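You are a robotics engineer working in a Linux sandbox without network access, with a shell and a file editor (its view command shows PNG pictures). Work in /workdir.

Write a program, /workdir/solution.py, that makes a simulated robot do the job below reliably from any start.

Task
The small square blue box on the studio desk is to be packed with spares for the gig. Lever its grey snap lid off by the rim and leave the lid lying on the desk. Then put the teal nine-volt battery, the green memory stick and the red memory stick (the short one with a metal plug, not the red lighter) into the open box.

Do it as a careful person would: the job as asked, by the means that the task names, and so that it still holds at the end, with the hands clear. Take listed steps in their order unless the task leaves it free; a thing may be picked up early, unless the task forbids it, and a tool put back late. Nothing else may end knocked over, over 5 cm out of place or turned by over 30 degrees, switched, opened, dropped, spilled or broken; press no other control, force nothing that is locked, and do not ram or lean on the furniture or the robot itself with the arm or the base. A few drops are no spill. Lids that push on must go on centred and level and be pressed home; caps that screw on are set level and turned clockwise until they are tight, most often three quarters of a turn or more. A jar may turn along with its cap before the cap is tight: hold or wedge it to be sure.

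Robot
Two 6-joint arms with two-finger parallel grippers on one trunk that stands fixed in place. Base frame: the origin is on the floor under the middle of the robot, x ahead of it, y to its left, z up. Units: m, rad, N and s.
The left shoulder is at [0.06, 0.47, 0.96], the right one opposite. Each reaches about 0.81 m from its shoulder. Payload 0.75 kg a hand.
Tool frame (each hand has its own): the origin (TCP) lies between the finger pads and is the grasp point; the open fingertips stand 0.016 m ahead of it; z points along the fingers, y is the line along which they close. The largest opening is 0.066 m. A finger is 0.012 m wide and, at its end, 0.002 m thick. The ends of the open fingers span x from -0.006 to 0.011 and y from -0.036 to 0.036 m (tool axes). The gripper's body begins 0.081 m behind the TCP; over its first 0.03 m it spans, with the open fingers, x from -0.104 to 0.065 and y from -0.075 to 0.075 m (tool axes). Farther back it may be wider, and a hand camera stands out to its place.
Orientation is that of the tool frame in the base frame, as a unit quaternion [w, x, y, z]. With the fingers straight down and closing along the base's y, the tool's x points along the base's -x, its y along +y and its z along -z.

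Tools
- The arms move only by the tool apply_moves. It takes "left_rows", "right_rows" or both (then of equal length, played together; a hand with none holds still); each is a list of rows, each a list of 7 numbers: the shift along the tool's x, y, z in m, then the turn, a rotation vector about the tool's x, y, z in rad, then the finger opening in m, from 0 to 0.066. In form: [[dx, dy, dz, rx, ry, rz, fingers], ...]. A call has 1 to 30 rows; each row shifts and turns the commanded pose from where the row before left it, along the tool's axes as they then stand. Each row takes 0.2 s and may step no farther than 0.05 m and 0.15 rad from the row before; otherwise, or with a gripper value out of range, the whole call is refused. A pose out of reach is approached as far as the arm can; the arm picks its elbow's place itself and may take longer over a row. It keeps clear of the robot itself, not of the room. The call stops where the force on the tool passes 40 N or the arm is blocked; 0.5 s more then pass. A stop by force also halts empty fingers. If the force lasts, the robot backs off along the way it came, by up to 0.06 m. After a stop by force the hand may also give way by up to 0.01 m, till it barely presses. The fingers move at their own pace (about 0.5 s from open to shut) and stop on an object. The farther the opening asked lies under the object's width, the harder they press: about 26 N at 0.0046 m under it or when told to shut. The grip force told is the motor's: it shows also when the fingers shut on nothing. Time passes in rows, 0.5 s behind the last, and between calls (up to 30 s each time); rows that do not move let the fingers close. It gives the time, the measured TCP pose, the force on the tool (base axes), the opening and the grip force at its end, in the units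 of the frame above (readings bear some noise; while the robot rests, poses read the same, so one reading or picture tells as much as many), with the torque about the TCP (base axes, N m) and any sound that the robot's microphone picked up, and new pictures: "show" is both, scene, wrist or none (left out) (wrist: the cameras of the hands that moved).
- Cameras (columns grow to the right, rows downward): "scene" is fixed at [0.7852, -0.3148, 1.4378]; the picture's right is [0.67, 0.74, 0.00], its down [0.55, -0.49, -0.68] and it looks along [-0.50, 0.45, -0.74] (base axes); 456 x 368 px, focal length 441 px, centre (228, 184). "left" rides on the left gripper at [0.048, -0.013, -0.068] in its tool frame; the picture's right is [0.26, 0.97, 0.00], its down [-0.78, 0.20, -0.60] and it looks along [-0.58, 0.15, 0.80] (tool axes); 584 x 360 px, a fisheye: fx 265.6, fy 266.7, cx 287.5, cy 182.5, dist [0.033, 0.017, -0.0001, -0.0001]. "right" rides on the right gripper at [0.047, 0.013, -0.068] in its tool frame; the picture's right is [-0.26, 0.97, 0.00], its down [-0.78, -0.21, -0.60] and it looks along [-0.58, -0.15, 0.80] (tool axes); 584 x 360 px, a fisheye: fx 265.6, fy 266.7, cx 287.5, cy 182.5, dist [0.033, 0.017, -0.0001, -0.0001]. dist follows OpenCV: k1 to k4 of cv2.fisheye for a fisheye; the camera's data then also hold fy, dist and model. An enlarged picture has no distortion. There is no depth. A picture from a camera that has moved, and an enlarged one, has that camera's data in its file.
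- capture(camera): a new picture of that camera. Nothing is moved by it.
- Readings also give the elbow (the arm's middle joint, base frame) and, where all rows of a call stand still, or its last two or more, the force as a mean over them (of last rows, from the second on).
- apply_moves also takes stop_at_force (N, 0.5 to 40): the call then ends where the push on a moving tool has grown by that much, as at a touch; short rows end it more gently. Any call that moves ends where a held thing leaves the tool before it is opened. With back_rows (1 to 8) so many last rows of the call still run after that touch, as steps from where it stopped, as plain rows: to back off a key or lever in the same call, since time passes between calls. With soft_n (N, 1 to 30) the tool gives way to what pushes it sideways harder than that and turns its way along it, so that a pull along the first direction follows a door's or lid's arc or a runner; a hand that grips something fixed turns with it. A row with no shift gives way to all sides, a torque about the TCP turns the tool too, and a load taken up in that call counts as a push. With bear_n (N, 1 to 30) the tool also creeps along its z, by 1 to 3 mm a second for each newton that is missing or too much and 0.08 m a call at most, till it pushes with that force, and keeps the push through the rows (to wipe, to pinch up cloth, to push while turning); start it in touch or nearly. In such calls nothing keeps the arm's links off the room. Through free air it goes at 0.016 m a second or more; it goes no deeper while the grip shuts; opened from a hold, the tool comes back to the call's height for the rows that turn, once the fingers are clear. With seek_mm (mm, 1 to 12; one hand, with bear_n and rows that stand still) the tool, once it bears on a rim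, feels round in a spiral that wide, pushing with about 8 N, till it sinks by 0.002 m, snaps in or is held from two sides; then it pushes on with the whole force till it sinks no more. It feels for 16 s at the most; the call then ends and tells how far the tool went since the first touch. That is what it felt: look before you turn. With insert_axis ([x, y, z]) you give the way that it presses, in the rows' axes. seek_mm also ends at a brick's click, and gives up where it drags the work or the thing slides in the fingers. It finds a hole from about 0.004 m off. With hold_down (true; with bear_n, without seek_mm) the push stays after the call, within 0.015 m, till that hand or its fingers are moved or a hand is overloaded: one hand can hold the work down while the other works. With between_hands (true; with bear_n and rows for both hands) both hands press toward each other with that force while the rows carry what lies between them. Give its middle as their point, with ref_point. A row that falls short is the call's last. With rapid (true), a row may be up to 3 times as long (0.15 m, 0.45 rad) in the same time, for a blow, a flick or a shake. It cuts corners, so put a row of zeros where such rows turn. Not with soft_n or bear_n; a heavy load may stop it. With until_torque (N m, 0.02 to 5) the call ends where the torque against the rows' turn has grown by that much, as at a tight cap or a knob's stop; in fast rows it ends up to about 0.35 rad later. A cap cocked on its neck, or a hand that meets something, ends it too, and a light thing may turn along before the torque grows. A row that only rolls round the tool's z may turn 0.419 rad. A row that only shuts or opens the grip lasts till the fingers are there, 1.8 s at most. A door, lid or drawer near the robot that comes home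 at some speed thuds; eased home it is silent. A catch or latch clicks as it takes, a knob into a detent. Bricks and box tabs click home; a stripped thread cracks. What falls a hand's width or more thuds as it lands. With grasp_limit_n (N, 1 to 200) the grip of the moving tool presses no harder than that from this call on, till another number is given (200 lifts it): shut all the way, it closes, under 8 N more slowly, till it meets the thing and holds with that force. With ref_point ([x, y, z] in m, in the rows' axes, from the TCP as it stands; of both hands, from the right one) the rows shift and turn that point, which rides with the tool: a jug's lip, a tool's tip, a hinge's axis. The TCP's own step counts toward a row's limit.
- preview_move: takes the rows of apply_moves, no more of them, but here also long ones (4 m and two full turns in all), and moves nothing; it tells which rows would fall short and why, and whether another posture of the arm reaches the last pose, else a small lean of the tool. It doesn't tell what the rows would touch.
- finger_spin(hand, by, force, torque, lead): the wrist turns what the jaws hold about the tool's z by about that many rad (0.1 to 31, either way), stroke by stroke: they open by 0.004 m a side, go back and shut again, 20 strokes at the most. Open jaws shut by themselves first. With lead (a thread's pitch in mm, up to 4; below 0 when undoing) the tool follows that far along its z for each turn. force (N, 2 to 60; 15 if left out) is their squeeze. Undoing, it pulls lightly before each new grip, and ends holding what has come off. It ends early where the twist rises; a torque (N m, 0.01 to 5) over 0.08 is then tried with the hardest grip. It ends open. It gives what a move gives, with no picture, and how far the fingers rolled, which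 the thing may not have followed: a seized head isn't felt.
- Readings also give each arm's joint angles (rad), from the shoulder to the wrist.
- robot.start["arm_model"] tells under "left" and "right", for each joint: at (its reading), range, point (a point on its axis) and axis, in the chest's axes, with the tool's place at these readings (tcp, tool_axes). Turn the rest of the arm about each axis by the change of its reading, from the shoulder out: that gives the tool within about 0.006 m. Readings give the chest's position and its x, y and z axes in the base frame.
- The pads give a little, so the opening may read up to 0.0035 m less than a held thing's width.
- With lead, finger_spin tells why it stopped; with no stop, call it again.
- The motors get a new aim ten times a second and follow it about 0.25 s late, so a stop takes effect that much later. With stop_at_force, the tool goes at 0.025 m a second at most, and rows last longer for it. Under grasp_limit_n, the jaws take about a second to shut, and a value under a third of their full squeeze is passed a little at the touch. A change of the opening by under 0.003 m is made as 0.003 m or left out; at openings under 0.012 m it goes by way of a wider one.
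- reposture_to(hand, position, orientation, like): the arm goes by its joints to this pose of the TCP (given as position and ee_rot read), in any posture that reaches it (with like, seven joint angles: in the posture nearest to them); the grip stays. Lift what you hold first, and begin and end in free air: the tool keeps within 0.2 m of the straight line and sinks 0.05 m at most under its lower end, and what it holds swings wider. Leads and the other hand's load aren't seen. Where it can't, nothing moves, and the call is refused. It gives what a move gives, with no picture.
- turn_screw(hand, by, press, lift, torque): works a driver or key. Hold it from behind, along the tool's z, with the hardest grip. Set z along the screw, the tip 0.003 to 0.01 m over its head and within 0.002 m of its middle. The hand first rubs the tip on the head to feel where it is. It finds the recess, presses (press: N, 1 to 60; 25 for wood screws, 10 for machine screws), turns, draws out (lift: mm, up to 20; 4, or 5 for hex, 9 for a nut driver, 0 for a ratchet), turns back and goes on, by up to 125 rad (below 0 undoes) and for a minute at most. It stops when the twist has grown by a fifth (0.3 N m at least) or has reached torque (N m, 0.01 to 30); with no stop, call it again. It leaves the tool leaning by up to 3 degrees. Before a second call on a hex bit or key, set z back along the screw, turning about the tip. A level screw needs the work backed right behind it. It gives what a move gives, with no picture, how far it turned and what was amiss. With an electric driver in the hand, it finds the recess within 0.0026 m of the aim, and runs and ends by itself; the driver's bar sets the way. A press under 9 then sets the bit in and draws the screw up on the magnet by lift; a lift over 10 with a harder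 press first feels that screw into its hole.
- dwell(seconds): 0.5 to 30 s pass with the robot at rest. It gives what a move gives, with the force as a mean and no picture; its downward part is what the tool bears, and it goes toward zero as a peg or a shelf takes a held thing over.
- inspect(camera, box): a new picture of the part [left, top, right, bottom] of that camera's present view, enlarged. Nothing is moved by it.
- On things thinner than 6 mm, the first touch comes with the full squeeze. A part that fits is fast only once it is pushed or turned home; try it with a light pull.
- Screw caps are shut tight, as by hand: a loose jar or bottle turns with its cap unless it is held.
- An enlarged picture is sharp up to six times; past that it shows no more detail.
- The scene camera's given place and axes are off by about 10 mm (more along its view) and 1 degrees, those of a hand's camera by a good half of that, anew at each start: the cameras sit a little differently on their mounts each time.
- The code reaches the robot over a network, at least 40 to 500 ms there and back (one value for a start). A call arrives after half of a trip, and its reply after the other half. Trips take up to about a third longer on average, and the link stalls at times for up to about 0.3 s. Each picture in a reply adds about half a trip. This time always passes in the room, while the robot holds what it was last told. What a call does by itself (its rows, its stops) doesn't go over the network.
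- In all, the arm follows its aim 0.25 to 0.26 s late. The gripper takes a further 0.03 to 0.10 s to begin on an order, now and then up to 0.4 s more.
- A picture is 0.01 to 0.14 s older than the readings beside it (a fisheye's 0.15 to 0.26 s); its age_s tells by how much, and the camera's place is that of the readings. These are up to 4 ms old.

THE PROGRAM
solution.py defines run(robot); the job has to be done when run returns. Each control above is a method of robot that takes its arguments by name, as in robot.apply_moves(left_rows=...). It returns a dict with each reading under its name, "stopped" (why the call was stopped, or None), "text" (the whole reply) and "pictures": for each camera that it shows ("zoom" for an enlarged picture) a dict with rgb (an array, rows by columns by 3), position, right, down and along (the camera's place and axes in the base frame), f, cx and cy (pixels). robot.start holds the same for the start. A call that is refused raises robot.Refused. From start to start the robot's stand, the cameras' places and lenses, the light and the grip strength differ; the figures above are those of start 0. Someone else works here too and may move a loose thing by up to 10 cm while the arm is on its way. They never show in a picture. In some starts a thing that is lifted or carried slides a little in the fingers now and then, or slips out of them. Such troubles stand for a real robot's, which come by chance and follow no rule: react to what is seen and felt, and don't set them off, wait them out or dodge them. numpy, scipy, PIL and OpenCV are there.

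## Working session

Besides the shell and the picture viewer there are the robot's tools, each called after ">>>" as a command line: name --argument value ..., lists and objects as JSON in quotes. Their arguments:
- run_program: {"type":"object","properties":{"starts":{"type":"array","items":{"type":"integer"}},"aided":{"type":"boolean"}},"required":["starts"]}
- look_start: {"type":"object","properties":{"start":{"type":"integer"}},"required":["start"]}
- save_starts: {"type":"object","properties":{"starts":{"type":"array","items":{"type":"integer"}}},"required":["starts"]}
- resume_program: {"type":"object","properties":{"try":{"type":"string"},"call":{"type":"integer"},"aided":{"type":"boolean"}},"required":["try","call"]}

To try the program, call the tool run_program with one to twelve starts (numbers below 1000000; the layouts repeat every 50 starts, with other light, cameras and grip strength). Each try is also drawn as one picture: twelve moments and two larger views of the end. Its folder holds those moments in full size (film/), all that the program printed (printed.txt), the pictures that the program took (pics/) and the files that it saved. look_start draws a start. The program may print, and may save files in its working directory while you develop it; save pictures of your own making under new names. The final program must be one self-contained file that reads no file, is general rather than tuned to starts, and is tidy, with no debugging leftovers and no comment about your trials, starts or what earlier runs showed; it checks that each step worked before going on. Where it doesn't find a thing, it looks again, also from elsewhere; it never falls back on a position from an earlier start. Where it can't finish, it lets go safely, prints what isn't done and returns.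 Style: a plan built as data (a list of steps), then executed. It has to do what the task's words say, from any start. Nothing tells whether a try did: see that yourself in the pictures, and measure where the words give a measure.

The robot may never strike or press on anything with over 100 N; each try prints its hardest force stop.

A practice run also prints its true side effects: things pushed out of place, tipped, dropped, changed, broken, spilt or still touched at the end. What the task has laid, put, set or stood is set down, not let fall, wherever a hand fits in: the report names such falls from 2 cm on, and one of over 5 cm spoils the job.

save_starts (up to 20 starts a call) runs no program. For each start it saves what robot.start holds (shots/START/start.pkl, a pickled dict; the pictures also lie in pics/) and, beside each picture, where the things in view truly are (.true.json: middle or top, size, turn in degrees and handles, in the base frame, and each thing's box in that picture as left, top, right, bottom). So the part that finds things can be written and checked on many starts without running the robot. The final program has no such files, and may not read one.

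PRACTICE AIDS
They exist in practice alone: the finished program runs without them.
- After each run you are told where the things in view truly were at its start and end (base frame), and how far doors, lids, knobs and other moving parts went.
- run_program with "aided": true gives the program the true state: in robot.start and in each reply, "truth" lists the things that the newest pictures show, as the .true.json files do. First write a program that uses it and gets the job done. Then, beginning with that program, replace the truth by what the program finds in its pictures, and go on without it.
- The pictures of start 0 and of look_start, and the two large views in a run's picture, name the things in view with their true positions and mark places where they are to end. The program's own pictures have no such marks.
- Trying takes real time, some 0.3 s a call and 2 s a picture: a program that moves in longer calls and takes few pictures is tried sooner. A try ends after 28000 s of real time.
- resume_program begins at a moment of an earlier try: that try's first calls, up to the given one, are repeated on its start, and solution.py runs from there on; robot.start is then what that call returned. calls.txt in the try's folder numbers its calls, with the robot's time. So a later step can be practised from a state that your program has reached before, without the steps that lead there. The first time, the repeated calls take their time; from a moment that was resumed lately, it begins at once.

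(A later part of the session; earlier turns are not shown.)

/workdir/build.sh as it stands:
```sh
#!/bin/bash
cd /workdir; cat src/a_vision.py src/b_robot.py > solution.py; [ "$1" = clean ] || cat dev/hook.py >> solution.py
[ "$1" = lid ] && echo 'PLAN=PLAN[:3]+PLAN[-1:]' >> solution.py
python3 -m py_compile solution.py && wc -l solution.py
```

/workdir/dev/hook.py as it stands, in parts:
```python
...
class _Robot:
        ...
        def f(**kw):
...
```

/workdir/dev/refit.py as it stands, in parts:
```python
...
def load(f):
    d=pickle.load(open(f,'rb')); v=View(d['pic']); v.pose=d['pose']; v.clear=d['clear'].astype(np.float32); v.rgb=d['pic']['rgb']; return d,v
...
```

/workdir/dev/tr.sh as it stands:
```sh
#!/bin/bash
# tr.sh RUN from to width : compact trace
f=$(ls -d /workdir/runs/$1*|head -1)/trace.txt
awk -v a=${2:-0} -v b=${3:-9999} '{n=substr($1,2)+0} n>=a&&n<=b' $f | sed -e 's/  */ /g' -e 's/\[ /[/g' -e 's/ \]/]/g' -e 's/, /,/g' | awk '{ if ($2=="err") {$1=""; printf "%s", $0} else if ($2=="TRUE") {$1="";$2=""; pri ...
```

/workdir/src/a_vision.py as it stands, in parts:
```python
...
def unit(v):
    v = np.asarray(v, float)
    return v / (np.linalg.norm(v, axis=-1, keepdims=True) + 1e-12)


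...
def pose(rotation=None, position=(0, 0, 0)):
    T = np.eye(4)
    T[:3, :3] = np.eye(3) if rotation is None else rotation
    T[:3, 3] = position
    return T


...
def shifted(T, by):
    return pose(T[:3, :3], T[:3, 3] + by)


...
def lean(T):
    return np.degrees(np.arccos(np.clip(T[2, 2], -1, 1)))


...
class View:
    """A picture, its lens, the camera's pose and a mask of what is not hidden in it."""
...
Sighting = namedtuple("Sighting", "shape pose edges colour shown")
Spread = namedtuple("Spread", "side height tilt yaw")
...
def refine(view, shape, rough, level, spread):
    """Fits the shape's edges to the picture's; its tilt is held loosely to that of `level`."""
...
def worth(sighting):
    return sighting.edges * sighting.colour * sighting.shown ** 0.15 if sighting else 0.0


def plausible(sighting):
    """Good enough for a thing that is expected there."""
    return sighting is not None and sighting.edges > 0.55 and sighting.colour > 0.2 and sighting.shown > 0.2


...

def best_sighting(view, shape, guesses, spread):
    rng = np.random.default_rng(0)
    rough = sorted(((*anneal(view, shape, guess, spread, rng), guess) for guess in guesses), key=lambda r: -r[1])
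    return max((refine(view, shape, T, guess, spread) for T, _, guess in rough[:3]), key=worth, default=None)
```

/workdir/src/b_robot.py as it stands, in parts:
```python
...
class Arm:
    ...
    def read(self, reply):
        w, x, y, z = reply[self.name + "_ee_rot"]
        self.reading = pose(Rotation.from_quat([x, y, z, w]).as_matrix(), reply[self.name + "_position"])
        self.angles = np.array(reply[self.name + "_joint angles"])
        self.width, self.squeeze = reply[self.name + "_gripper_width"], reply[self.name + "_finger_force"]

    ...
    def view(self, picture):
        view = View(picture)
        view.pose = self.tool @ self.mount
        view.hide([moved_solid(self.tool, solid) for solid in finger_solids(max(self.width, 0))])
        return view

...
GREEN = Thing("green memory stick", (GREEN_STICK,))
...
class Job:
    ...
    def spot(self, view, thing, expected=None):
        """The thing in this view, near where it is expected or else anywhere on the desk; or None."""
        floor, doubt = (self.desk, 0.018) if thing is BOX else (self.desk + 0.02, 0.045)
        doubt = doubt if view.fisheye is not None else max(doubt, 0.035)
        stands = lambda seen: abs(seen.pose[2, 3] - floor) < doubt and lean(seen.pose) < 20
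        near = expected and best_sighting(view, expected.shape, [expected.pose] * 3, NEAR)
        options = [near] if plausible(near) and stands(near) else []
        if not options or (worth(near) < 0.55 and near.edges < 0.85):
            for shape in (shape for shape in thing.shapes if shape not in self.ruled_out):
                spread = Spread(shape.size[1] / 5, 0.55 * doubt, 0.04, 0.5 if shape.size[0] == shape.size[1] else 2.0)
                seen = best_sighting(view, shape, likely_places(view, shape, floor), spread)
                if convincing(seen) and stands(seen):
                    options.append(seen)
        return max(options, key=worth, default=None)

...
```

```bash
cd /workdir && dev/tr.sh 074_start46 89 108 170 | grep -e near -e wide -e "^\[" | cut -c1-130; dev/tr.sh 074_start46 36 41 170; dev/tr.sh 074_start44 190 206 150 | grep -v wide
```

```text
[89] r 374,-5,841 lag -0,-4,-22 w24.8 f0 F8 err 2,6,0
[89] == pick left green memory stick Grip(angle=0,pitch=86)
[90] r 376,-2,884 lag 1,-2,-22 w24.8 f0 F9 err 2,3,4
[91] r 300,-295,990 lag 1,5,-2 w24.8 f0 F14 err -1,5,-1
[92] l 368,-6,874 lag 1,2,1 w39.6 f0 F28 err 2,0,-0
 v092_055 GREEN_STICK near e0.96 c0.94 s1.00 at 379,-14,739 yaw-47 lean3 d 9,-4,-7
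[93] l 377,-12,818 lag -3,1,2 w39.6 f0 F23 err -1,-0,0
 v093_056 GREEN_STICK near e0.90 c0.96 s1.00 at 374,-12,740 yaw-47 lean7 d -5,2,1
[94] l 374,-11,786 lag 4,1,5 w39.6 f0 F8 err 0,1,-1
 v094_057 GREEN_STICK near e0.77 c0.93 s1.00 at 371,-13,738 yaw-47 lean1 d -3,-1,-2
[95] l 370,-11,766 lag 1,4,1 w39.6 f0 F22 err -2,3,-3
 v095_058 GREEN_STICK near e0.76 c0.92 s1.00 at 370,-14,740 yaw-47 lean4 d -1,-1,2
[96] HEARD None stopped in row 2 (left hand): the force on the tool passed its limit at 40 N (the readings are from after the stop
[96] STOP stopped in row 2 (left hand): the force on the tool passed its limit at 40 N (the readings are from after the stop); the
[96] l 371,-12,765 lag 0,0,0 w39.6 f0 F22
[96] == recover
[97] l 371,-13,886 lag -3,3,-18 w39.6 f0 F10 err 0,-1,6
[97] == pick left green memory stick Grip(angle=0,pitch=86)
[98] l 364,-8,872 lag -1,2,-13 w29.6 f0 F30 err -1,2,6
 v098_059 GREEN_STICK near e0.96 c0.96 s1.00 at 379,-13,738 yaw-47 lean7 d 9,0,-1
[99] l 376,-12,815 lag -2,-2,2 w29.6 f0 F26 err -0,-0,-0
 v099_060 GREEN_STICK near e0.90 c0.96 s1.00 at 374,-12,739 yaw-47 lean7 d -4,1,1
[100] l 374,-12,784 lag 4,-5,7 w29.6 f0 F5 err -0,-0,0
 v100_061 GREEN_STICK near e0.87 c0.84 s1.00 at 372,-14,740 yaw-47 lean7 d -2,-1,1
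[101] l 373,-14,765 lag 4,-3,4 w30.0 f0 F10 err 1,0,-4
 v101_062 GREEN_STICK near e0.75 c0.91 s1.00 at 370,-13,740 yaw-47 lean4 d -2,1,-0
[102] l 373,-14,765 lag 5,-3,16 w30.3 f1 F19 err 2,-1,8
 v103_063 GREEN_STICK near e1.00 c0.92 s1.00 at 368,-12,747 yaw-47 lean4 d -1,1,6
[104] l 373,-16,768 lag -1,4,-16 w29.6 f0 F11 err -0,-2,2
[105] l 373,-18,770 lag -1,2,-14 w17.0 f33 F29
[106] l 375,-22,838 lag -2,3,-19 w17.0 f33 F10 err 2,-4,5
[106] == lower_into_box left green memory stick
[107] l 447,53,868 lag -0,-2,-14 w17.0 f32 F21 err 2,-3,5
 v107_065 OPEN_BOX near e0.95 c0.63 s0.65 at 450,75,748 yaw-5 lean4 d 9,15,-2
[108] l 445,67,830 lag -1,1,-13 w17.0 f33 F27 err -1,1,3
 v108_067 OPEN_BOX near e0.88 c0.76 s0.50 at 438,71,747 yaw-6 lean4 d -4,-2,-1

[36] l 444,281,871 lag -3,-1,-9 w44.8 f0 F12 err 2,1,1
[37] l 353,106,954 lag 0,3,2 w59.6 f0 F19 err 2,1,1
 v037_020 OPEN_BOX near e0.96 c0.96 s0.98 at 428,52,751 yaw-5 lean2 d 9,-24,13
 v038_021 OPEN_BOX near e0.66 c0.97 s1.00 at 410,78,721 yaw5 lean7 d -24,21,-30
[39] l 367,108,954 lag -2,1,2 w59.6 f0 F20 err 1,1,-0
 v039_023 OPEN_BOX near e0.92 c0.93 s1.00 at 433,59,751 yaw-5 lean1 d -1,1,-1
 v039_024 LID near e0.61 c1.00 s1.00 at 475,204,729 yaw-7 lean0 d 43,21,-9
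[39] == recover
[40] l 366,114,955 lag 0,0,-9 w59.6 f0 F20 err -0,2,0
 v040_025 OPEN_BOX near e0.91 c0.93 s1.00 at 435,62,751 yaw-5 lean0 d 0,0,0
 v040_026 LID wide e0.96 c1.00 s1.00 at 463,193,749 yaw-7 lean1 d 4,-1,-21
[40] == pick right battery Grip(angle=0,pitch=64)
[41] l 300,300,992 lag 1,-1,-2 w59.6 f0 F13 err -1,-0,1

[190] l 451,102,871 lag -1,1,-20 w24.9 f0 F9 err 5,-5,3
[191] l 431,122,854 lag 1,-1,-13 w61.8 f0 F17 err 1,-2,3
 v191_184 OPEN_BOX near e0.95 c0.78 s1.00 at 438,117,748 yaw-2 lean0 d -0,1,-1
 v191_185 GREEN_STICK inbox e0.90 c0.95 s1.00 at 441,114,765 yaw-43 lean2 d 2,-2,-4
[191] == pass_over red memory stick
[191] == survey
[192] l 431,123,864 lag -3,3,-23 w61.8 f0 F9 err 0,1,-4
[193] l 371,149,949 lag 4,-1,-14 w58.9 f0 F17 err 1,2,-4
 v193_186 OPEN_BOX near e0.84 c0.80 s0.96 at 438,112,752 yaw-2 lean0 d 0,-4,4
 v194_187 OPEN_BOX near e0.75 c0.68 s1.00 at 424,118,731 yaw0 lean0 d -14,6,-21
[194] == pick right red memory stick Grip(angle=0,pitch=68)
[195] l 300,301,985 lag 3,-2,-7 w58.9 f0 F16 err 0,1,-4
[196] r 372,-47,897 lag 1,-3,1 w39.7 f0 F21 err -0,-1,-2
 v196_190 RED_STICK near e0.17 c0.47 s1.00 at 402,-44,769 yaw-0 lean1 d -15,4,-8
  T  stick [449,-74,787] y-92 t0
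[197] r 426,-31,850 lag -3,-1,1 w39.7 f0 F22 err -1,-0,-1
 v197_192 RED_STICK near e0.70 c0.70 s1.00 at 440,-31,780 yaw3 lean8 d -13,-2,4
  T  stick [469,-113,787] y-94 t0
[198] r 426,-32,827 lag -0,2,8 w39.7 f0 F8 err 0,1,2
 v198_194 RED_STICK near e0.00 c0.58 s1.00 at 453,-18,781 yaw-7 lean0 d 13,14,1
[198] == recover
[199] r 428,-31,879 lag -1,-3,-21 w39.7 f0 F9 err 3,1,-0
[201] r 378,-131,961 lag 4,3,-5 w59.7 f0 F19 err 4,3,7
[201] == pass_over red memory stick
[201] == survey
[202] r 300,-298,993 lag 2,2,2 w59.7 f0 F14 err -0,2,3
[203] l 368,144,952 lag -2,4,-1 w58.9 f0 F18 err -1,3,-2
 v203_198 OPEN_BOX near e0.83 c0.79 s0.91 at 454,110,755 yaw-2 lean2 d 16,-2,3
 v204_199 OPEN_BOX near e0.83 c0.62 s1.00 at 428,118,740 yaw-0 lean2 d -17,8,-11
[204] == pick right red memory stick Grip(angle=0,pitch=68)
[205] l 300,305,986 lag 2,1,-5 w58.9 f0 F17 err -0,5,-4
[206] r 438,-126,914 lag -1,-5,5 w39.7 f0 F18 err 0,0,3
 v206_202 RED_STICK near e0.61 c0.76 s1.00 at 484,-117,786 yaw-0 lean2 d 1,11,-4
```

```bash
cd /workdir && python3 - <<'E'
import cv2,glob,numpy as np
fs=[glob.glob(f'runs/074_start46/{p}*GREEN*.jpg')[0] for p in('v094','v095','v101','v103')]
ims=[cv2.imread(f) for f in fs]; print([i.shape for i in ims])
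ims=[cv2.resize(i[90:300,190:420],None,fx=1.6,fy=1.6,interpolation=cv2.INTER_CUBIC) for i in ims]
cv2.imwrite('viz/t.png',np.hstack(ims))
E
```

```text
[(360, 584, 3), (360, 584, 3), (360, 584, 3), (360, 584, 3)]
```

View /workdir/viz/t.png

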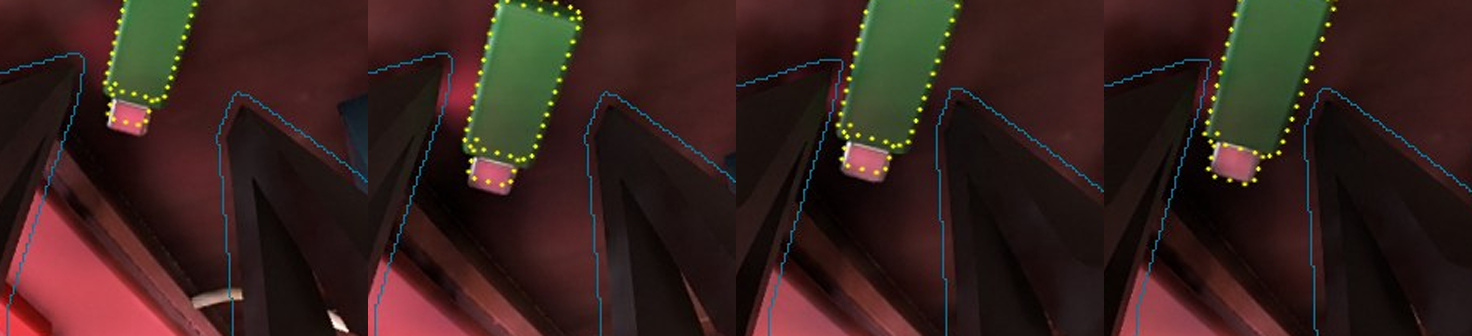

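```bash
cd /workdir && nproc && cat > dev/depth_test.py <<'E'
import sys,glob,pickle,numpy as np,os
os.environ['OMP_NUM_THREADS']='1'
from multiprocessing import Pool
exec(open('/workdir/src/a_vision.py').read())
NEAR=Spread(0.007,0.007,0.04,0.08)
def one(f):
    p=pickle.load(open(f,'rb'))
    if not np.allclose(p['spread'],NEAR) or p['got'] is None or p['pic'].get('model')!='fisheye': return
    v=View(p['pic']); v.pose=p['pose']; v.clear=p['clear'].astype(np.float32); sh=globals()[p['shape']]
    g=p['guesses'][0]; old=Sighting(sh,*p['got'])
    if not plausible(old): return
    out=[]
    sight=unit((g-v.pose)[:3,3])
    a=best_sighting(v,sh,[shifted(g,k*sight) for k in(-0.008,0,0.008)],NEAR); out.append(a)
    sight=unit((old.pose-v.pose)[:3,3]); d=np.linalg.norm((old.pose-v.pose)[:3,3])
    b=max([old]+[refine(v,sh,shifted(old.pose,k*d*sight),g,NEAR) for k in(-0.06,0.06)],key=worth); out.append(b)
    return f.split('/')[-2][4:]+'/'+f.split('/')[-1][:-4],d,worth(old),[(worth(s),(s.pose-old.pose)[:3,3]@sight*1e3) for s in out]
fs=sorted(f for f in glob.glob('/workdir/runs/074_start*/v*.pkl')+glob.glob('/workdir/runs/072_start*/v*.pkl') if 'STICK' in f or 'BATTERY.' in f)
with Pool(4) as P: R=[r for r in P.map(one,fs,8) if r]
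print(len(R))
for k in(0,1):
    gain=np.array([r[3][k][0]-r[2] for r in R]); dd=np.array([r[3][k][1] for r in R])
    print(k,'gain>.05',(gain>.05).sum(),'loss>.05',(gain<-.05).sum(),'moved>3',(abs(dd)>3).sum())
for r in R:
    if r[1]<0.16 and max(abs(x[1]) for x in r[3])>3: print(r[0],f'{r[1]*1e3:.0f} {r[2]:.2f}',[f'{w:.2f} {d:+.0f}' for w,d in r[3]])
E
OMP_NUM_THREADS=1 OPENBLAS_NUM_THREADS=1 timeout 550 python3 dev/depth_test.py | tail -50
```

```text
2
412
0 gain>.05 7 loss>.05 5 moved>3 8
1 gain>.05 9 loss>.05 0 moved>3 3
start40/v129_075_RED_STICK 108 0.70 ['0.73 -6', '0.71 +0']
start42/v135_085_RED_STICK 148 0.59 ['0.50 -3', '0.59 +0']
start43/v087_053_RED_STICK 151 0.56 ['0.56 -0', '0.57 -9']
start46/v075_051_GREEN_STICK 130 0.86 ['0.87 +8', '0.86 +0']
start46/v095_058_GREEN_STICK 110 0.70 ['0.83 -6', '0.70 +0']
start46/v101_062_GREEN_STICK 106 0.69 ['0.87 -6', '0.69 +0']
start46/v125_077_RED_STICK 116 0.74 ['0.81 -7', '0.81 -7']
```

```bash
cd /workdir && sed -e "s/if 'STICK' in f or 'BATTERY.' in f/if '_BOX' in f/" -e "s/for k in(-0.06,0.06)\]/for k in()]/" -e "s/Pool(4)/Pool(2)/" dev/depth_test.py > dev/depth_test2.py; OMP_NUM_THREADS=1 OPENBLAS_NUM_THREADS=1 timeout 560 python3 dev/depth_test2.py | tail -40
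```

```text
399
0 gain>.05 16 loss>.05 15 moved>3 16
1 gain>.05 0 loss>.05 0 moved>3 0
start44/v143_158_OPEN_BOX 156 0.52 ['0.54 -3', '0.52 +0']
```

```bash
cd /workdir && python3 - <<'E'
p='src/b_robot.py'
s=open(p).read()
def rep(a,b):
    global s
    assert s.count(a)==1,(s.count(a),a)
    s=s.replace(a,b)
rep('''        stands = lambda seen: abs(seen.pose[2, 3] - floor) < doubt and lean(seen.pose) < 20
        near = expected and best_sighting(view, expected.shape, [expected.pose] * 3, NEAR)
''','''        stands = lambda seen: abs(seen.pose[2, 3] - floor) < max(doubt, 0.035) and lean(seen.pose) < 20
        near = expected and best_sighting(view, expected.shape, along_the_sight(view, expected.pose), NEAR)
''')
open(p,'w').write(s)
p='src/a_vision.py'
s=open(p).read()
rep('''def best_sighting(view''','''def along_the_sight(view, guess):
    """The guess at several distances from the camera, since a picture tells the distance least well."""
    return [shifted(guess, farther * unit((guess - view.pose)[:3, 3])) for farther in (0, -0.008, 0.008)]


def best_sighting(view''')
open(p,'w').write(s)
E
./build.sh
```

```text
1396 solution.py
```

>>> run_program --starts '[48,49,50,51,55,56,57,62]' --aided true

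```text
start 48: the program ran to its end; ended at 331 s after 182 calls; force stops 0; side effects: none; picture: runs/075_start48/film.png
truly, at the start (base frame, m): ear plug box middle [0.44, 0.08, 0.771], turned -90.0 degrees; nine volt battery middle [0.48, -0.14, 0.792], turned -90.0 degrees; memory stick middle [0.426, -0.08, 0.787], turned -90.0 degrees; memory stick middle [0.516, -0.07, 0.787], turned -90.0 degrees; laptop lid middle [0.476, -0.191, 0.78], turned to -0.0 degrees (shut 0.0, open 103.0); laptop middle [0.483, -0.191, 0.761], turned -86.0 degrees; ear plug box lid middle [0.44, 0.08, 0.803], turned -90.0 degrees; white adapter lead middle [0.515, 0.027, 0.759]; usb plug middle [0.516, 0.02, 0.754], turned 80.0 degrees; jack plug middle [0.572, 0.006, 0.754], turned 13.0 degrees; usb plug middle [0.624, -0.019, 0.754], turned 38.0 degrees; video adapter middle [0.57, 0.115, 0.755], turned 76.0 degrees; usb hub lead middle [0.678, -0.226, 0.754]; loose usb cable middle [0.61, 0.131, 0.755]; kick fader middle [0.414, -0.498, 0.815], slid to -0.0 (shut 0.0, open 0.08); usb hub middle [0.716, -0.07, 0.76], turned -78.0 degrees
truly, at the end (base frame, m): ear plug box middle [0.44, 0.073, 0.771], turned -89.0 degrees; nine volt battery middle [0.441, 0.069, 0.762], turned -175.0 degrees; memory stick middle [0.443, 0.072, 0.783], turned -136.0 degrees; memory stick middle [0.442, 0.073, 0.775], turned -138.0 degrees; ear plug box lid middle [0.444, 0.198, 0.761], turned -91.0 degrees; kick fader middle [0.414, -0.498, 0.815], slid to -0.0 (shut 0.0, open 0.08); laptop lid middle [0.476, -0.191, 0.78], turned to -0.0 degrees (shut 0.0, open 103.0); first f key middle [0.464, -0.524, 0.856], turned to -0.0 degrees (shut 0.0, open 4.0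); laptop middle [0.483, -0.191, 0.761], turned -86.0 degrees; snare fader middle [0.414, -0.533, 0.815], slid to -0.0 (shut 0.0, open 0.08); first g key middle [0.46, -0.548, 0.855], turned to -0.0 degrees (shut 0.0, open 4.0); hats fader middle [0.414, -0.567, 0.815], slid to -0.0 (shut 0.0, open 0.08); first g sharp key middle [0.484, -0.559, 0.865], turned to -0.0 degrees (shut 0.0, open 6.0); first a key middle [0.46, -0.57, 0.855], turned to -0.0 degrees (shut 0.0, open 4.0); first a sharp key middle [0.484, -0.581, 0.865], turned to -0.0 degrees (shut 0.0, open 6.0); first b key middle [0.465, -0.594, 0.856], turned to -0.0 degrees (shut 0.0, open 4.0)
truly, parts that move: laptop lid turns from 0 (shut) to 103 (open) degrees: -0 at the start, -0 to -0 on the way, -0 at the end; kick fader slides from 0 (shut) to 80 (open) mm: -0 at the start, -0 to -0 on the way, -0 at the end; first f key turns from 0 (shut) to 4 (open) degrees: -0 at the start, -0 to -0 on the way, -0 at the end; snare fader slides from 0 (shut) to 80 (open) mm: -0 at the start, -0 to -0 on the way, -0 at the end; first g key turns from 0 (shut) to 4 (open) degrees: -0 at the start, -0 to -0 on the way, -0 at the end; first f sharp key turns from 0 (shut) to 6 (open) degrees: -0 at the start, -0 to -0 on the way, -0 at the end; hats fader slides from 0 (shut) to 80 (open) mm: -0 at the start, -0 to -0 on the way, -0 at the end; first g sharp key turns from 0 (shut) to 6 (open) degrees: -0 at the start, -0 to -0 on the way, -0 at the end
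put the battery into the box: stopped in row 7 (left hand): the held thing left the tool; the commanded pose is now the measured one
put the battery into the box: stopped in row 6 (left hand): the held thing left the tool; the commanded pose is now the measured one
Done.

start 49: the program ran to its end; ended at 254 s after 156 calls; force stops 0; side effects: none; picture: runs/075_start49/film.png
truly, at the start (base frame, m): ear plug box middle [0.44, 0.08, 0.771], turned -90.0 degrees; nine volt battery middle [0.48, -0.14, 0.792], turned -90.0 degrees; memory stick middle [0.426, -0.08, 0.787], turned -90.0 degrees; memory stick middle [0.516, -0.07, 0.787], turned -90.0 degrees; laptop lid middle [0.476, -0.191, 0.78], turned to -0.0 degrees (shut 0.0, open 103.0); laptop middle [0.483, -0.191, 0.761], turned -86.0 degrees; ear plug box lid middle [0.44, 0.08, 0.803], turned -90.0 degrees; white adapter lead middle [0.515, 0.027, 0.759]; usb plug middle [0.516, 0.02, 0.754], turned 80.0 degrees; jack plug middle [0.572, 0.006, 0.754], turned 13.0 degrees; usb plug middle [0.624, -0.019, 0.754], turned 38.0 degrees; video adapter middle [0.57, 0.115, 0.755], turned 76.0 degrees; usb hub lead middle [0.678, -0.226, 0.754]; loose usb cable middle [0.609, 0.132, 0.755]; kick fader middle [0.414, -0.498, 0.815], slid to -0.0 (shut 0.0, open 0.08); usb hub middle [0.716, -0.07, 0.76], turned -78.0 degrees
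truly, at the end (base frame, m): ear plug box middle [0.441, 0.075, 0.771], turned -89.0 degrees; nine volt battery middle [0.44, 0.074, 0.762], turned -178.0 degrees; memory stick middle [0.442, 0.074, 0.783], turned -139.0 degrees; memory stick middle [0.442, 0.075, 0.775], turned -140.0 degrees; ear plug box lid middle [0.434, 0.197, 0.761], turned -91.0 degrees; laptop lid middle [0.476, -0.191, 0.78], turned to -0.0 degrees (shut 0.0, open 103.0); snare fader middle [0.414, -0.533, 0.815], slid to -0.0 (shut 0.0, open 0.08); laptop middle [0.483, -0.191, 0.761], turned -86.0 degrees; hats fader middle [0.414, -0.567, 0.815], slid to -0.0 (shut 0.0, open 0.08); bass fader middle [0.414, -0.602, 0.815], slid to -0.0 (shut 0.0, open 0.08); second c key middle [0.465, -0.614, 0.856], turned to -0.0 degrees (shut 0.0, open 4.0); keys fader middle [0.414, -0.636, 0.815], slid to -0.0 (shut 0.0, open 0.08); second d key middle [0.461, -0.638, 0.855], turned to -0.0 degrees (shut 0.0, open 4.0); video adapter middle [0.57, 0.115, 0.755], turned 76.0 degrees; usb plug middle [0.627, 0.266, 0.754], turned -62.0 degrees; white adapter lead middle [0.515, 0.027, 0.759]
truly, parts that move: laptop lid turns from 0 (shut) to 103 (open) degrees: -0 at the start, -0 to -0 on the way, -0 at the end; kick fader slides from 0 (shut) to 80 (open) mm: -0 at the start, -0 to -0 on the way, -0 at the end; first f key turns from 0 (shut) to 4 (open) degrees: -0 at the start, -0 to -0 on the way, -0 at the end; snare fader slides from 0 (shut) to 80 (open) mm: -0 at the start, -0 to -0 on the way, -0 at the end; first g key turns from 0 (shut) to 4 (open) degrees: -0 at the start, -0 to -0 on the way, -0 at the end; hats fader slides from 0 (shut) to 80 (open) mm: -0 at the start, -0 to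 -0 on the way, -0 at the end; first a key turns from 0 (shut) to 4 (open) degrees: -0 at the start, -0 to -0 on the way, -0 at the end; first b key turns from 0 (shut) to 4 (open) degrees: -0 at the start, -0 to -0 on the way, -0 at the end
Done.

start 50: the program ran to its end; ended at 469 s after 218 calls; force stops 0; side effects: none; picture: runs/075_start50/film.png
truly, at the start (base frame, m): ear plug box middle [0.49, 0.08, 0.771], turned -90.0 degrees; nine volt battery middle [0.53, -0.14, 0.792], turned -90.0 degrees; memory stick middle [0.476, -0.08, 0.787], turned -90.0 degrees; memory stick middle [0.566, -0.07, 0.787], turned -90.0 degrees; laptop lid middle [0.526, -0.191, 0.78], turned to -0.0 degrees (shut 0.0, open 103.0); ear plug box lid middle [0.49, 0.08, 0.803], turned -90.0 degrees; laptop middle [0.533, -0.191, 0.761], turned -86.0 degrees; white adapter lead middle [0.565, 0.027, 0.759]; usb plug middle [0.566, 0.02, 0.754], turned 80.0 degrees; jack plug middle [0.622, 0.006, 0.754], turned 13.0 degrees; usb plug middle [0.674, -0.019, 0.754], turned 38.0 degrees; video adapter middle [0.62, 0.115, 0.755], turned 76.0 degrees; kick fader middle [0.464, -0.498, 0.815], slid to -0.0 (shut 0.0, open 0.08)
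truly, at the end (base frame, m): ear plug box middle [0.483, 0.076, 0.771], turned -93.0 degrees; nine volt battery middle [0.482, 0.078, 0.762], turned -92.0 degrees; memory stick middle [0.489, 0.075, 0.783], turned -131.0 degrees; memory stick middle [0.488, 0.071, 0.775], turned -142.0 degrees; ear plug box lid middle [0.486, 0.206, 0.761], turned -98.0 degrees; kick fader middle [0.464, -0.498, 0.815], slid to -0.0 (shut 0.0, open 0.08); laptop lid middle [0.526, -0.191, 0.78], turned to -0.0 degrees (shut 0.0, open 103.0); snare fader middle [0.464, -0.533, 0.815], slid to -0.0 (shut 0.0, open 0.08); first f key middle [0.514, -0.524, 0.856], turned to -0.0 degrees (shut 0.0, open 4.0); laptop middle [0.533, -0.191, 0.761], turned -86.0 degrees; first g key middle [0.51, -0.548, 0.855], turned to -0.0 degrees (shut 0.0, open 4.0); first f sharp key middle [0.534, -0.536, 0.865], turned to -0.0 degrees (shut 0.0, open 6.0); hats fader middle [0.464, -0.567, 0.815], slid to -0.0 (shut 0.0, open 0.08); first a key middle [0.51, -0.57, 0.855], turned to -0.0 degrees (shut 0.0, open 4.0); first g sharp key middle [0.534, -0.559, 0.865], turned to -0.0 degrees (shut 0.0, open 6.0); bass fader middle [0.464, -0.602, 0.815], slid to -0.0 (shut 0.0, open 0.08)
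truly, parts that move: laptop lid turns from 0 (shut) to 103 (open) degrees: -0 at the start, -0 to -0 on the way, -0 at the end; kick fader slides from 0 (shut) to 80 (open) mm: -0 at the start, -0 to -0 on the way, -0 at the end; snare fader slides from 0 (shut) to 80 (open) mm: -0 at the start, -0 to -0 on the way, -0 at the end; first f key turns from 0 (shut) to 4 (open) degrees: -0 at the start, -0 to -0 on the way, -0 at the end; first g key turns from 0 (shut) to 4 (open) degrees: -0 at the start, -0 to -0 on the way, -0 at the end; first f sharp key turns from 0 (shut) to 6 (open) degrees: -0 at the start, -0 to -0 on the way, -0 at the end; hats fader slides from 0 (shut) to 80 (open) mm: -0 at the start, -0 to -0 on the way, -0 at the end; first a key turns from 0 (shut) to 4 (open) degrees: -0 at the start, -0 to -0 on the way, -0 at the end
put the green memory stick into the box: the fingers missed the green memory stick
put the green memory stick into the box: the fingers missed the green memory stick
put the green memory stick into the box: the fingers missed the green memory stick
Done.

start 51: the program ran to its end; ended at 363 s after 168 calls; force stops 0; side effects: none; picture: runs/075_start51/film.png
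truly, at the start (base frame, m): ear plug box middle [0.49, 0.13, 0.771], turned -90.0 degrees; nine volt battery middle [0.53, -0.09, 0.792], turned -90.0 degrees; memory stick middle [0.476, -0.03, 0.787], turned -90.0 degrees; memory stick middle [0.566, -0.02, 0.787], turned -90.0 degrees; ear plug box lid middle [0.49, 0.13, 0.803], turned -90.0 degrees; white adapter lead middle [0.565, 0.077, 0.759]; usb plug middle [0.566, 0.07, 0.754], turned 80.0 degrees; video adapter middle [0.62, 0.165, 0.755], turned 76.0 degrees; laptop lid middle [0.526, -0.141, 0.78], turned to -0.0 degrees (shut 0.0, open 103.0); laptop middle [0.533, -0.141, 0.761], turned -86.0 degrees; jack plug middle [0.622, 0.056, 0.754], turned 13.0 degrees; loose usb cable middle [0.66, 0.181, 0.755]; usb plug middle [0.677, 0.315, 0.754], turned -62.0 degrees; usb plug middle [0.674, 0.031, 0.754], turned 38.0 degrees
truly, at the end (base frame, m): ear plug box middle [0.504, 0.158, 0.771], turned -111.0 degrees; nine volt battery middle [0.498, 0.14, 0.762], turned 69.0 degrees; memory stick middle [0.507, 0.165, 0.774], turned 179.0 degrees; memory stick middle [0.494, 0.146, 0.775], turned -114.0 degrees; ear plug box lid middle [0.497, 0.262, 0.761], turned -106.0 degrees; laptop lid middle [0.526, -0.141, 0.78], turned to -0.0 degrees (shut 0.0, open 103.0); first b key middle [0.515, -0.544, 0.856], turned to -0.0 degrees (shut 0.0, open 4.0); red keyboard octave down button middle [0.625, -0.421, 0.88], slid to -0.0 (shut 0.0, open 0.002); second c key middle [0.515, -0.564, 0.856], turned to -0.0 degrees (shut 0.0, open 4.0); laptop middle [0.533, -0.141, 0.761], turned -86.0 degrees; red keyboard arp button middle [0.625, -0.451, 0.88], slid to -0.0 (shut 0.0, open 0.002); second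 c sharp key middle [0.535, -0.576, 0.865], turned to -0.0 degrees (shut 0.0, open 6.0); red keyboard hold button middle [0.626, -0.481, 0.88], slid to -0.0 (shut 0.0, open 0.002); second d sharp key middle [0.535, -0.599, 0.865], turned to -0.0 degrees (shut 0.0, open 6.0); second e key middle [0.515, -0.612, 0.856], turned to -0.0 degrees (shut 0.0, open 4.0); white adapter lead middle [0.565, 0.077, 0.759]
truly, parts that move: laptop lid turns from 0 (shut) to 103 (open) degrees: -0 at the start, -0 to -0 on the way, -0 at the end; kick fader slides from 0 (shut) to 80 (open) mm: -0 at the start, -0 to -0 on the way, -0 at the end; snare fader slides from 0 (shut) to 80 (open) mm: -0 at the start, -0 to -0 on the way, -0 at the end; first f key turns from 0 (shut) to 4 (open) degrees: -0 at the start, -0 to -0 on the way, -0 at the end; first f sharp key turns from 0 (shut) to 6 (open) degrees: -0 at the start, -0 to -0 on the way, -0 at the end; first g sharp key turns from 0 (shut) to 6 (open) degrees: -0 at the start, -0 to -0 on the way, -0 at the end; red keyboard cutoff knob turns from 0 (shut) to 270 (open) degrees: 108 at the start, 108 to 108 on the way, 108 at the end; red keyboard octave down button slides from 0 (shut) to 2 (open) mm: -0 at the start, -0 to -0 on the way, -0 at the end
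put the red memory stick into the box: the red memory stick has moved
Done.

start 55: the program ran to its end; ended at 339 s after 166 calls; force stops 0; side effects: none; picture: runs/075_start55/film.png
truly, at the start (base frame, m): ear plug box middle [0.44, 0.08, 0.771], turned -90.0 degrees; nine volt battery middle [0.48, -0.14, 0.792], turned -90.0 degrees; memory stick middle [0.426, -0.08, 0.787], turned -90.0 degrees; memory stick middle [0.516, -0.07, 0.787], turned -90.0 degrees; laptop lid middle [0.476, -0.191, 0.78], turned to -0.0 degrees (shut 0.0, open 103.0); laptop middle [0.483, -0.191, 0.761], turned -86.0 degrees; ear plug box lid middle [0.44, 0.08, 0.803], turned -90.0 degrees; white adapter lead middle [0.515, 0.027, 0.759]; usb plug middle [0.516, 0.02, 0.754], turned 80.0 degrees; jack plug middle [0.572, 0.006, 0.754], turned 13.0 degrees; video adapter middle [0.57, 0.115, 0.755], turned 76.0 degrees; usb hub lead middle [0.678, -0.226, 0.754]; loose usb cable middle [0.61, 0.131, 0.755]; kick fader middle [0.414, -0.498, 0.815], slid to -0.0 (shut 0.0, open 0.08); usb hub middle [0.716, -0.07, 0.76], turned -78.0 degrees; first f key middle [0.464, -0.524, 0.856], turned to -0.0 degrees (shut 0.0, open 4.0)
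truly, at the end (base frame, m): ear plug box middle [0.442, 0.073, 0.771], turned -88.0 degrees; nine volt battery middle [0.448, 0.069, 0.762], turned -178.0 degrees; memory stick middle [0.442, 0.072, 0.783], turned -137.0 degrees; memory stick middle [0.445, 0.073, 0.775], turned -128.0 degrees; ear plug box lid middle [0.445, 0.2, 0.761], turned -91.0 degrees; kick fader middle [0.414, -0.498, 0.815], slid to -0.0 (shut 0.0, open 0.08); laptop lid middle [0.476, -0.191, 0.78], turned to -0.0 degrees (shut 0.0, open 103.0); first f key middle [0.464, -0.524, 0.856], turned to -0.0 degrees (shut 0.0, open 4.0); snare fader middle [0.414, -0.533, 0.815], slid to -0.0 (shut 0.0, open 0.08); laptop middle [0.483, -0.191, 0.761], turned -86.0 degrees; first g key middle [0.46, -0.548, 0.855], turned to -0.0 degrees (shut 0.0, open 4.0); hats fader middle [0.414, -0.567, 0.815], slid to -0.0 (shut 0.0, open 0.08); first a key middle [0.46, -0.57, 0.855], turned to -0.0 degrees (shut 0.0, open 4.0); first a sharp key middle [0.484, -0.581, 0.865], turned to -0.0 degrees (shut 0.0, open 6.0); first b key middle [0.465, -0.594, 0.856], turned to -0.0 degrees (shut 0.0, open 4.0); bass fader middle [0.414, -0.602, 0.815], slid to -0.0 (shut 0.0, open 0.08)
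truly, parts that move: laptop lid turns from 0 (shut) to 103 (open) degrees: -0 at the start, -0 to -0 on the way, -0 at the end; kick fader slides from 0 (shut) to 80 (open) mm: -0 at the start, -0 to -0 on the way, -0 at the end; first f key turns from 0 (shut) to 4 (open) degrees: -0 at the start, -0 to -0 on the way, -0 at the end; snare fader slides from 0 (shut) to 80 (open) mm: -0 at the start, -0 to -0 on the way, -0 at the end; first f sharp key turns from 0 (shut) to 6 (open) degrees: -0 at the start, -0 to -0 on the way, -0 at the end; first g key turns from 0 (shut) to 4 (open) degrees: -0 at the start, -0 to -0 on the way, -0 at the end; hats fader slides from 0 (shut) to 80 (open) mm: -0 at the start, -0 to -0 on the way, -0 at the end; first g sharp key turns from 0 (shut) to 6 (open) degrees: -0 at the start, -0 to -0 on the way, -0 at the end
Done.

start 56: the program ran to its end; ended at 304 s after 170 calls; force stops 0; side effects: none; picture: runs/075_start56/film.png
truly, at the start (base frame, m): ear plug box middle [0.49, 0.08, 0.771], turned -90.0 degrees; nine volt battery middle [0.53, -0.14, 0.792], turned -90.0 degrees; memory stick middle [0.476, -0.08, 0.787], turned -90.0 degrees; memory stick middle [0.566, -0.07, 0.787], turned -90.0 degrees; ear plug box lid middle [0.49, 0.08, 0.803], turned -90.0 degrees; laptop lid middle [0.526, -0.191, 0.78], turned to -0.0 degrees (shut 0.0, open 103.0); laptop middle [0.533, -0.191, 0.761], turned -86.0 degrees; white adapter lead middle [0.565, 0.027, 0.759]; usb plug middle [0.566, 0.02, 0.754], turned 80.0 degrees
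truly, at the end (base frame, m): ear plug box middle [0.481, 0.073, 0.771], turned -103.0 degrees; nine volt battery middle [0.481, 0.072, 0.762], turned -103.0 degrees; memory stick middle [0.484, 0.07, 0.783], turned -142.0 degrees; memory stick middle [0.484, 0.071, 0.775], turned -145.0 degrees; ear plug box lid middle [0.481, 0.207, 0.761], turned -106.0 degrees; laptop lid middle [0.526, -0.191, 0.78], turned to -0.0 degrees (shut 0.0, open 103.0); first f key middle [0.514, -0.524, 0.856], turned to -0.0 degrees (shut 0.0, open 4.0); laptop middle [0.533, -0.191, 0.761], turned -86.0 degrees; first g key middle [0.51, -0.548, 0.855], turned to -0.0 degrees (shut 0.0, open 4.0); first f sharp key middle [0.534, -0.536, 0.865], turned to -0.0 degrees (shut 0.0, open 6.0); first a key middle [0.51, -0.57, 0.855], turned to -0.0 degrees (shut 0.0, open 4.0); first g sharp key middle [0.534, -0.559, 0.865], turned to -0.0 degrees (shut 0.0, open 6.0); bass fader middle [0.464, -0.602, 0.815], slid to -0.0 (shut 0.0, open 0.08); first a sharp key middle [0.534, -0.581, 0.865], turned to -0.0 degrees (shut 0.0, open 6.0); first b key middle [0.515, -0.594, 0.856], turned to -0.0 degrees (shut 0.0, open 4.0); second c key middle [0.515, -0.614, 0.856], turned to -0.0 degrees (shut 0.0, open 4.0)
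truly, parts that move: laptop lid turns from 0 (shut) to 103 (open) degrees: -0 at the start, -0 to -0 on the way, -0 at the end; kick fader slides from 0 (shut) to 80 (open) mm: -0 at the start, -0 to -0 on the way, -0 at the end; snare fader slides from 0 (shut) to 80 (open) mm: -0 at the start, -0 to -0 on the way, -0 at the end; first f key turns from 0 (shut) to 4 (open) degrees: -0 at the start, -0 to -0 on the way, -0 at the end; first g key turns from 0 (shut) to 4 (open) degrees: -0 at the start, -0 to -0 on the way, -0 at the end; first f sharp key turns from 0 (shut) to 6 (open) degrees: -0 at the start, -0 to -0 on the way, -0 at the end; hats fader slides from 0 (shut) to 80 (open) mm: -0 at the start, -0 to -0 on the way, -0 at the end; first a key turns from 0 (shut) to 4 (open) degrees: -0 at the start, -0 to -0 on the way, -0 at the end
put the battery into the box: the battery is not seen in the box
Done.

start 57: the program ran to its end; ended at 370 s after 196 calls; force stops 0; side effects: none; picture: runs/075_start57/film.png
truly, at the start (base frame, m): ear plug box middle [0.49, 0.13, 0.771], turned -90.0 degrees; nine volt battery middle [0.53, -0.09, 0.792], turned -90.0 degrees; memory stick middle [0.476, -0.03, 0.787], turned -90.0 degrees; memory stick middle [0.566, -0.02, 0.787], turned -90.0 degrees; laptop lid middle [0.526, -0.141, 0.78], turned to -0.0 degrees (shut 0.0, open 103.0); laptop middle [0.533, -0.141, 0.761], turned -86.0 degrees; ear plug box lid middle [0.49, 0.13, 0.803], turned -90.0 degrees; white adapter lead middle [0.565, 0.077, 0.759]; usb plug middle [0.566, 0.07, 0.754], turned 80.0 degrees; jack plug middle [0.622, 0.056, 0.754], turned 13.0 degrees; kick fader middle [0.464, -0.448, 0.815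], slid to -0.0 (shut 0.0, open 0.08); usb plug middle [0.674, 0.031, 0.754], turned 38.0 degrees; first f key middle [0.514, -0.474, 0.856], turned to -0.0 degrees (shut 0.0, open 4.0)
truly, at the end (base frame, m): ear plug box middle [0.477, 0.129, 0.771], turned -109.0 degrees; nine volt battery middle [0.476, 0.13, 0.762], turned -105.0 degrees; memory stick middle [0.477, 0.128, 0.783], turned -148.0 degrees; memory stick middle [0.479, 0.128, 0.775], turned -149.0 degrees; kick fader middle [0.464, -0.448, 0.815], slid to -0.0 (shut 0.0, open 0.08); ear plug box lid middle [0.486, 0.266, 0.761], turned -111.0 degrees; snare fader middle [0.464, -0.483, 0.815], slid to -0.0 (shut 0.0, open 0.08); hats fader middle [0.464, -0.517, 0.815], slid to -0.0 (shut 0.0, open 0.08); laptop lid middle [0.526, -0.141, 0.78], turned to -0.0 degrees (shut 0.0, open 103.0); bass fader middle [0.464, -0.552, 0.815], slid to -0.0 (shut 0.0, open 0.08); first a sharp key middle [0.534, -0.531, 0.865], turned to -0.0 degrees (shut 0.0, open 6.0); laptop middle [0.533, -0.141, 0.761], turned -86.0 degrees; red keyboard octave down button middle [0.625, -0.421, 0.88], slid to -0.0 (shut 0.0, open 0.002); keys fader middle [0.464, -0.586, 0.815], slid to -0.0 (shut 0.0, open 0.08); guitar fader middle [0.464, -0.621, 0.815], slid to -0.0 (shut 0.0, open 0.08); white adapter lead middle [0.565, 0.077, 0.759]
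truly, parts that move: laptop lid turns from 0 (shut) to 103 (open) degrees: -0 at the start, -0 to -0 on the way, -0 at the end; kick fader slides from 0 (shut) to 80 (open) mm: -0 at the start, -0 to -0 on the way, -0 at the end; first f key turns from 0 (shut) to 4 (open) degrees: -0 at the start, -0 to -0 on the way, -0 at the end; snare fader slides from 0 (shut) to 80 (open) mm: -0 at the start, -0 to -0 on the way, -0 at the end; first g key turns from 0 (shut) to 4 (open) degrees: -0 at the start, -0 to -0 on the way, -0 at the end; hats fader slides from 0 (shut) to 80 (open) mm: -0 at the start, -0 to -0 on the way, -0 at the end; first a key turns from 0 (shut) to 4 (open) degrees: -0 at the start, -0 to -0 on the way, -0 at the end; first g sharp key turns from 0 (shut) to 6 (open) degrees: -0 at the start, -0 to -0 on the way, -0 at the end
put the battery into the box: the battery has moved
put the battery into the box: the fingers missed the battery
put the green memory stick into the box: stopped in row 5 (left hand): the held thing left the tool; the commanded pose is now the measured one
Done.

start 62: the program ran to its end; ended at 363 s after 186 calls; force stops 0; side effects: none; picture: runs/075_start62/film.png
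truly, at the start (base frame, m): ear plug box middle [0.49, 0.08, 0.771], turned -90.0 degrees; nine volt battery middle [0.53, -0.14, 0.792], turned -90.0 degrees; memory stick middle [0.476, -0.08, 0.787], turned -90.0 degrees; memory stick middle [0.566, -0.07, 0.787], turned -90.0 degrees; ear plug box lid middle [0.49, 0.08, 0.803], turned -90.0 degrees; laptop lid middle [0.526, -0.191, 0.78], turned to -0.0 degrees (shut 0.0, open 103.0); laptop middle [0.533, -0.191, 0.761], turned -86.0 degrees; white adapter lead middle [0.565, 0.027, 0.759]; usb plug middle [0.566, 0.02, 0.754], turned 80.0 degrees; video adapter middle [0.62, 0.115, 0.755], turned 76.0 degrees; jack plug middle [0.622, 0.006, 0.754], turned 13.0 degrees; loose usb cable middle [0.659, 0.132, 0.755]
truly, at the end (base frame, m): ear plug box middle [0.484, 0.076, 0.771], turned -95.0 degrees; nine volt battery middle [0.483, 0.074, 0.762], turned 85.0 degrees; memory stick middle [0.481, 0.078, 0.783], turned 45.0 degrees; memory stick middle [0.48, 0.078, 0.775], turned 44.0 degrees; ear plug box lid middle [0.48, 0.202, 0.761], turned -104.0 degrees; laptop lid middle [0.526, -0.191, 0.78], turned to -0.0 degrees (shut 0.0, open 103.0); first f key middle [0.514, -0.524, 0.856], turned to -0.0 degrees (shut 0.0, open 4.0); laptop middle [0.533, -0.191, 0.761], turned -86.0 degrees; first f sharp key middle [0.534, -0.536, 0.865], turned to -0.0 degrees (shut 0.0, open 6.0); first g sharp key middle [0.534, -0.559, 0.865], turned to -0.0 degrees (shut 0.0, open 6.0); first a sharp key middle [0.534, -0.581, 0.865], turned to -0.0 degrees (shut 0.0, open 6.0); first b key middle [0.515, -0.594, 0.856], turned to -0.0 degrees (shut 0.0, open 4.0); second c key middle [0.515, -0.614, 0.856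], turned to -0.0 degrees (shut 0.0, open 4.0); video adapter middle [0.62, 0.115, 0.755], turned 76.0 degrees; red keyboard cutoff knob middle [0.607, -0.609, 0.886], turned to 108.0 degrees (shut 0.0, open 270.0); usb plug middle [0.677, 0.266, 0.754], turned -62.0 degrees
truly, parts that move: laptop lid turns from 0 (shut) to 103 (open) degrees: -0 at the start, -0 to -0 on the way, -0 at the end; kick fader slides from 0 (shut) to 80 (open) mm: -0 at the start, -0 to -0 on the way, -0 at the end; snare fader slides from 0 (shut) to 80 (open) mm: -0 at the start, -0 to -0 on the way, -0 at the end; hats fader slides from 0 (shut) to 80 (open) mm: -0 at the start, -0 to -0 on the way, -0 at the end; bass fader slides from 0 (shut) to 80 (open) mm: -0 at the start, -0 to -0 on the way, -0 at the end; red keyboard octave down button slides from 0 (shut) to 2 (open) mm: -0 at the start, -0 to -0 on the way, -0 at the end; red keyboard arp button slides from 0 (shut) to 2 (open) mm: -0 at the start, -0 to -0 on the way, -0 at the end; keys fader slides from 0 (shut) to 80 (open) mm: -0 at the start, -0 to -0 on the way, -0 at the end
put the red memory stick into the box: the red memory stick is not where it was
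put the red memory stick into the box: the fingers missed the red memory stick
Done.
```

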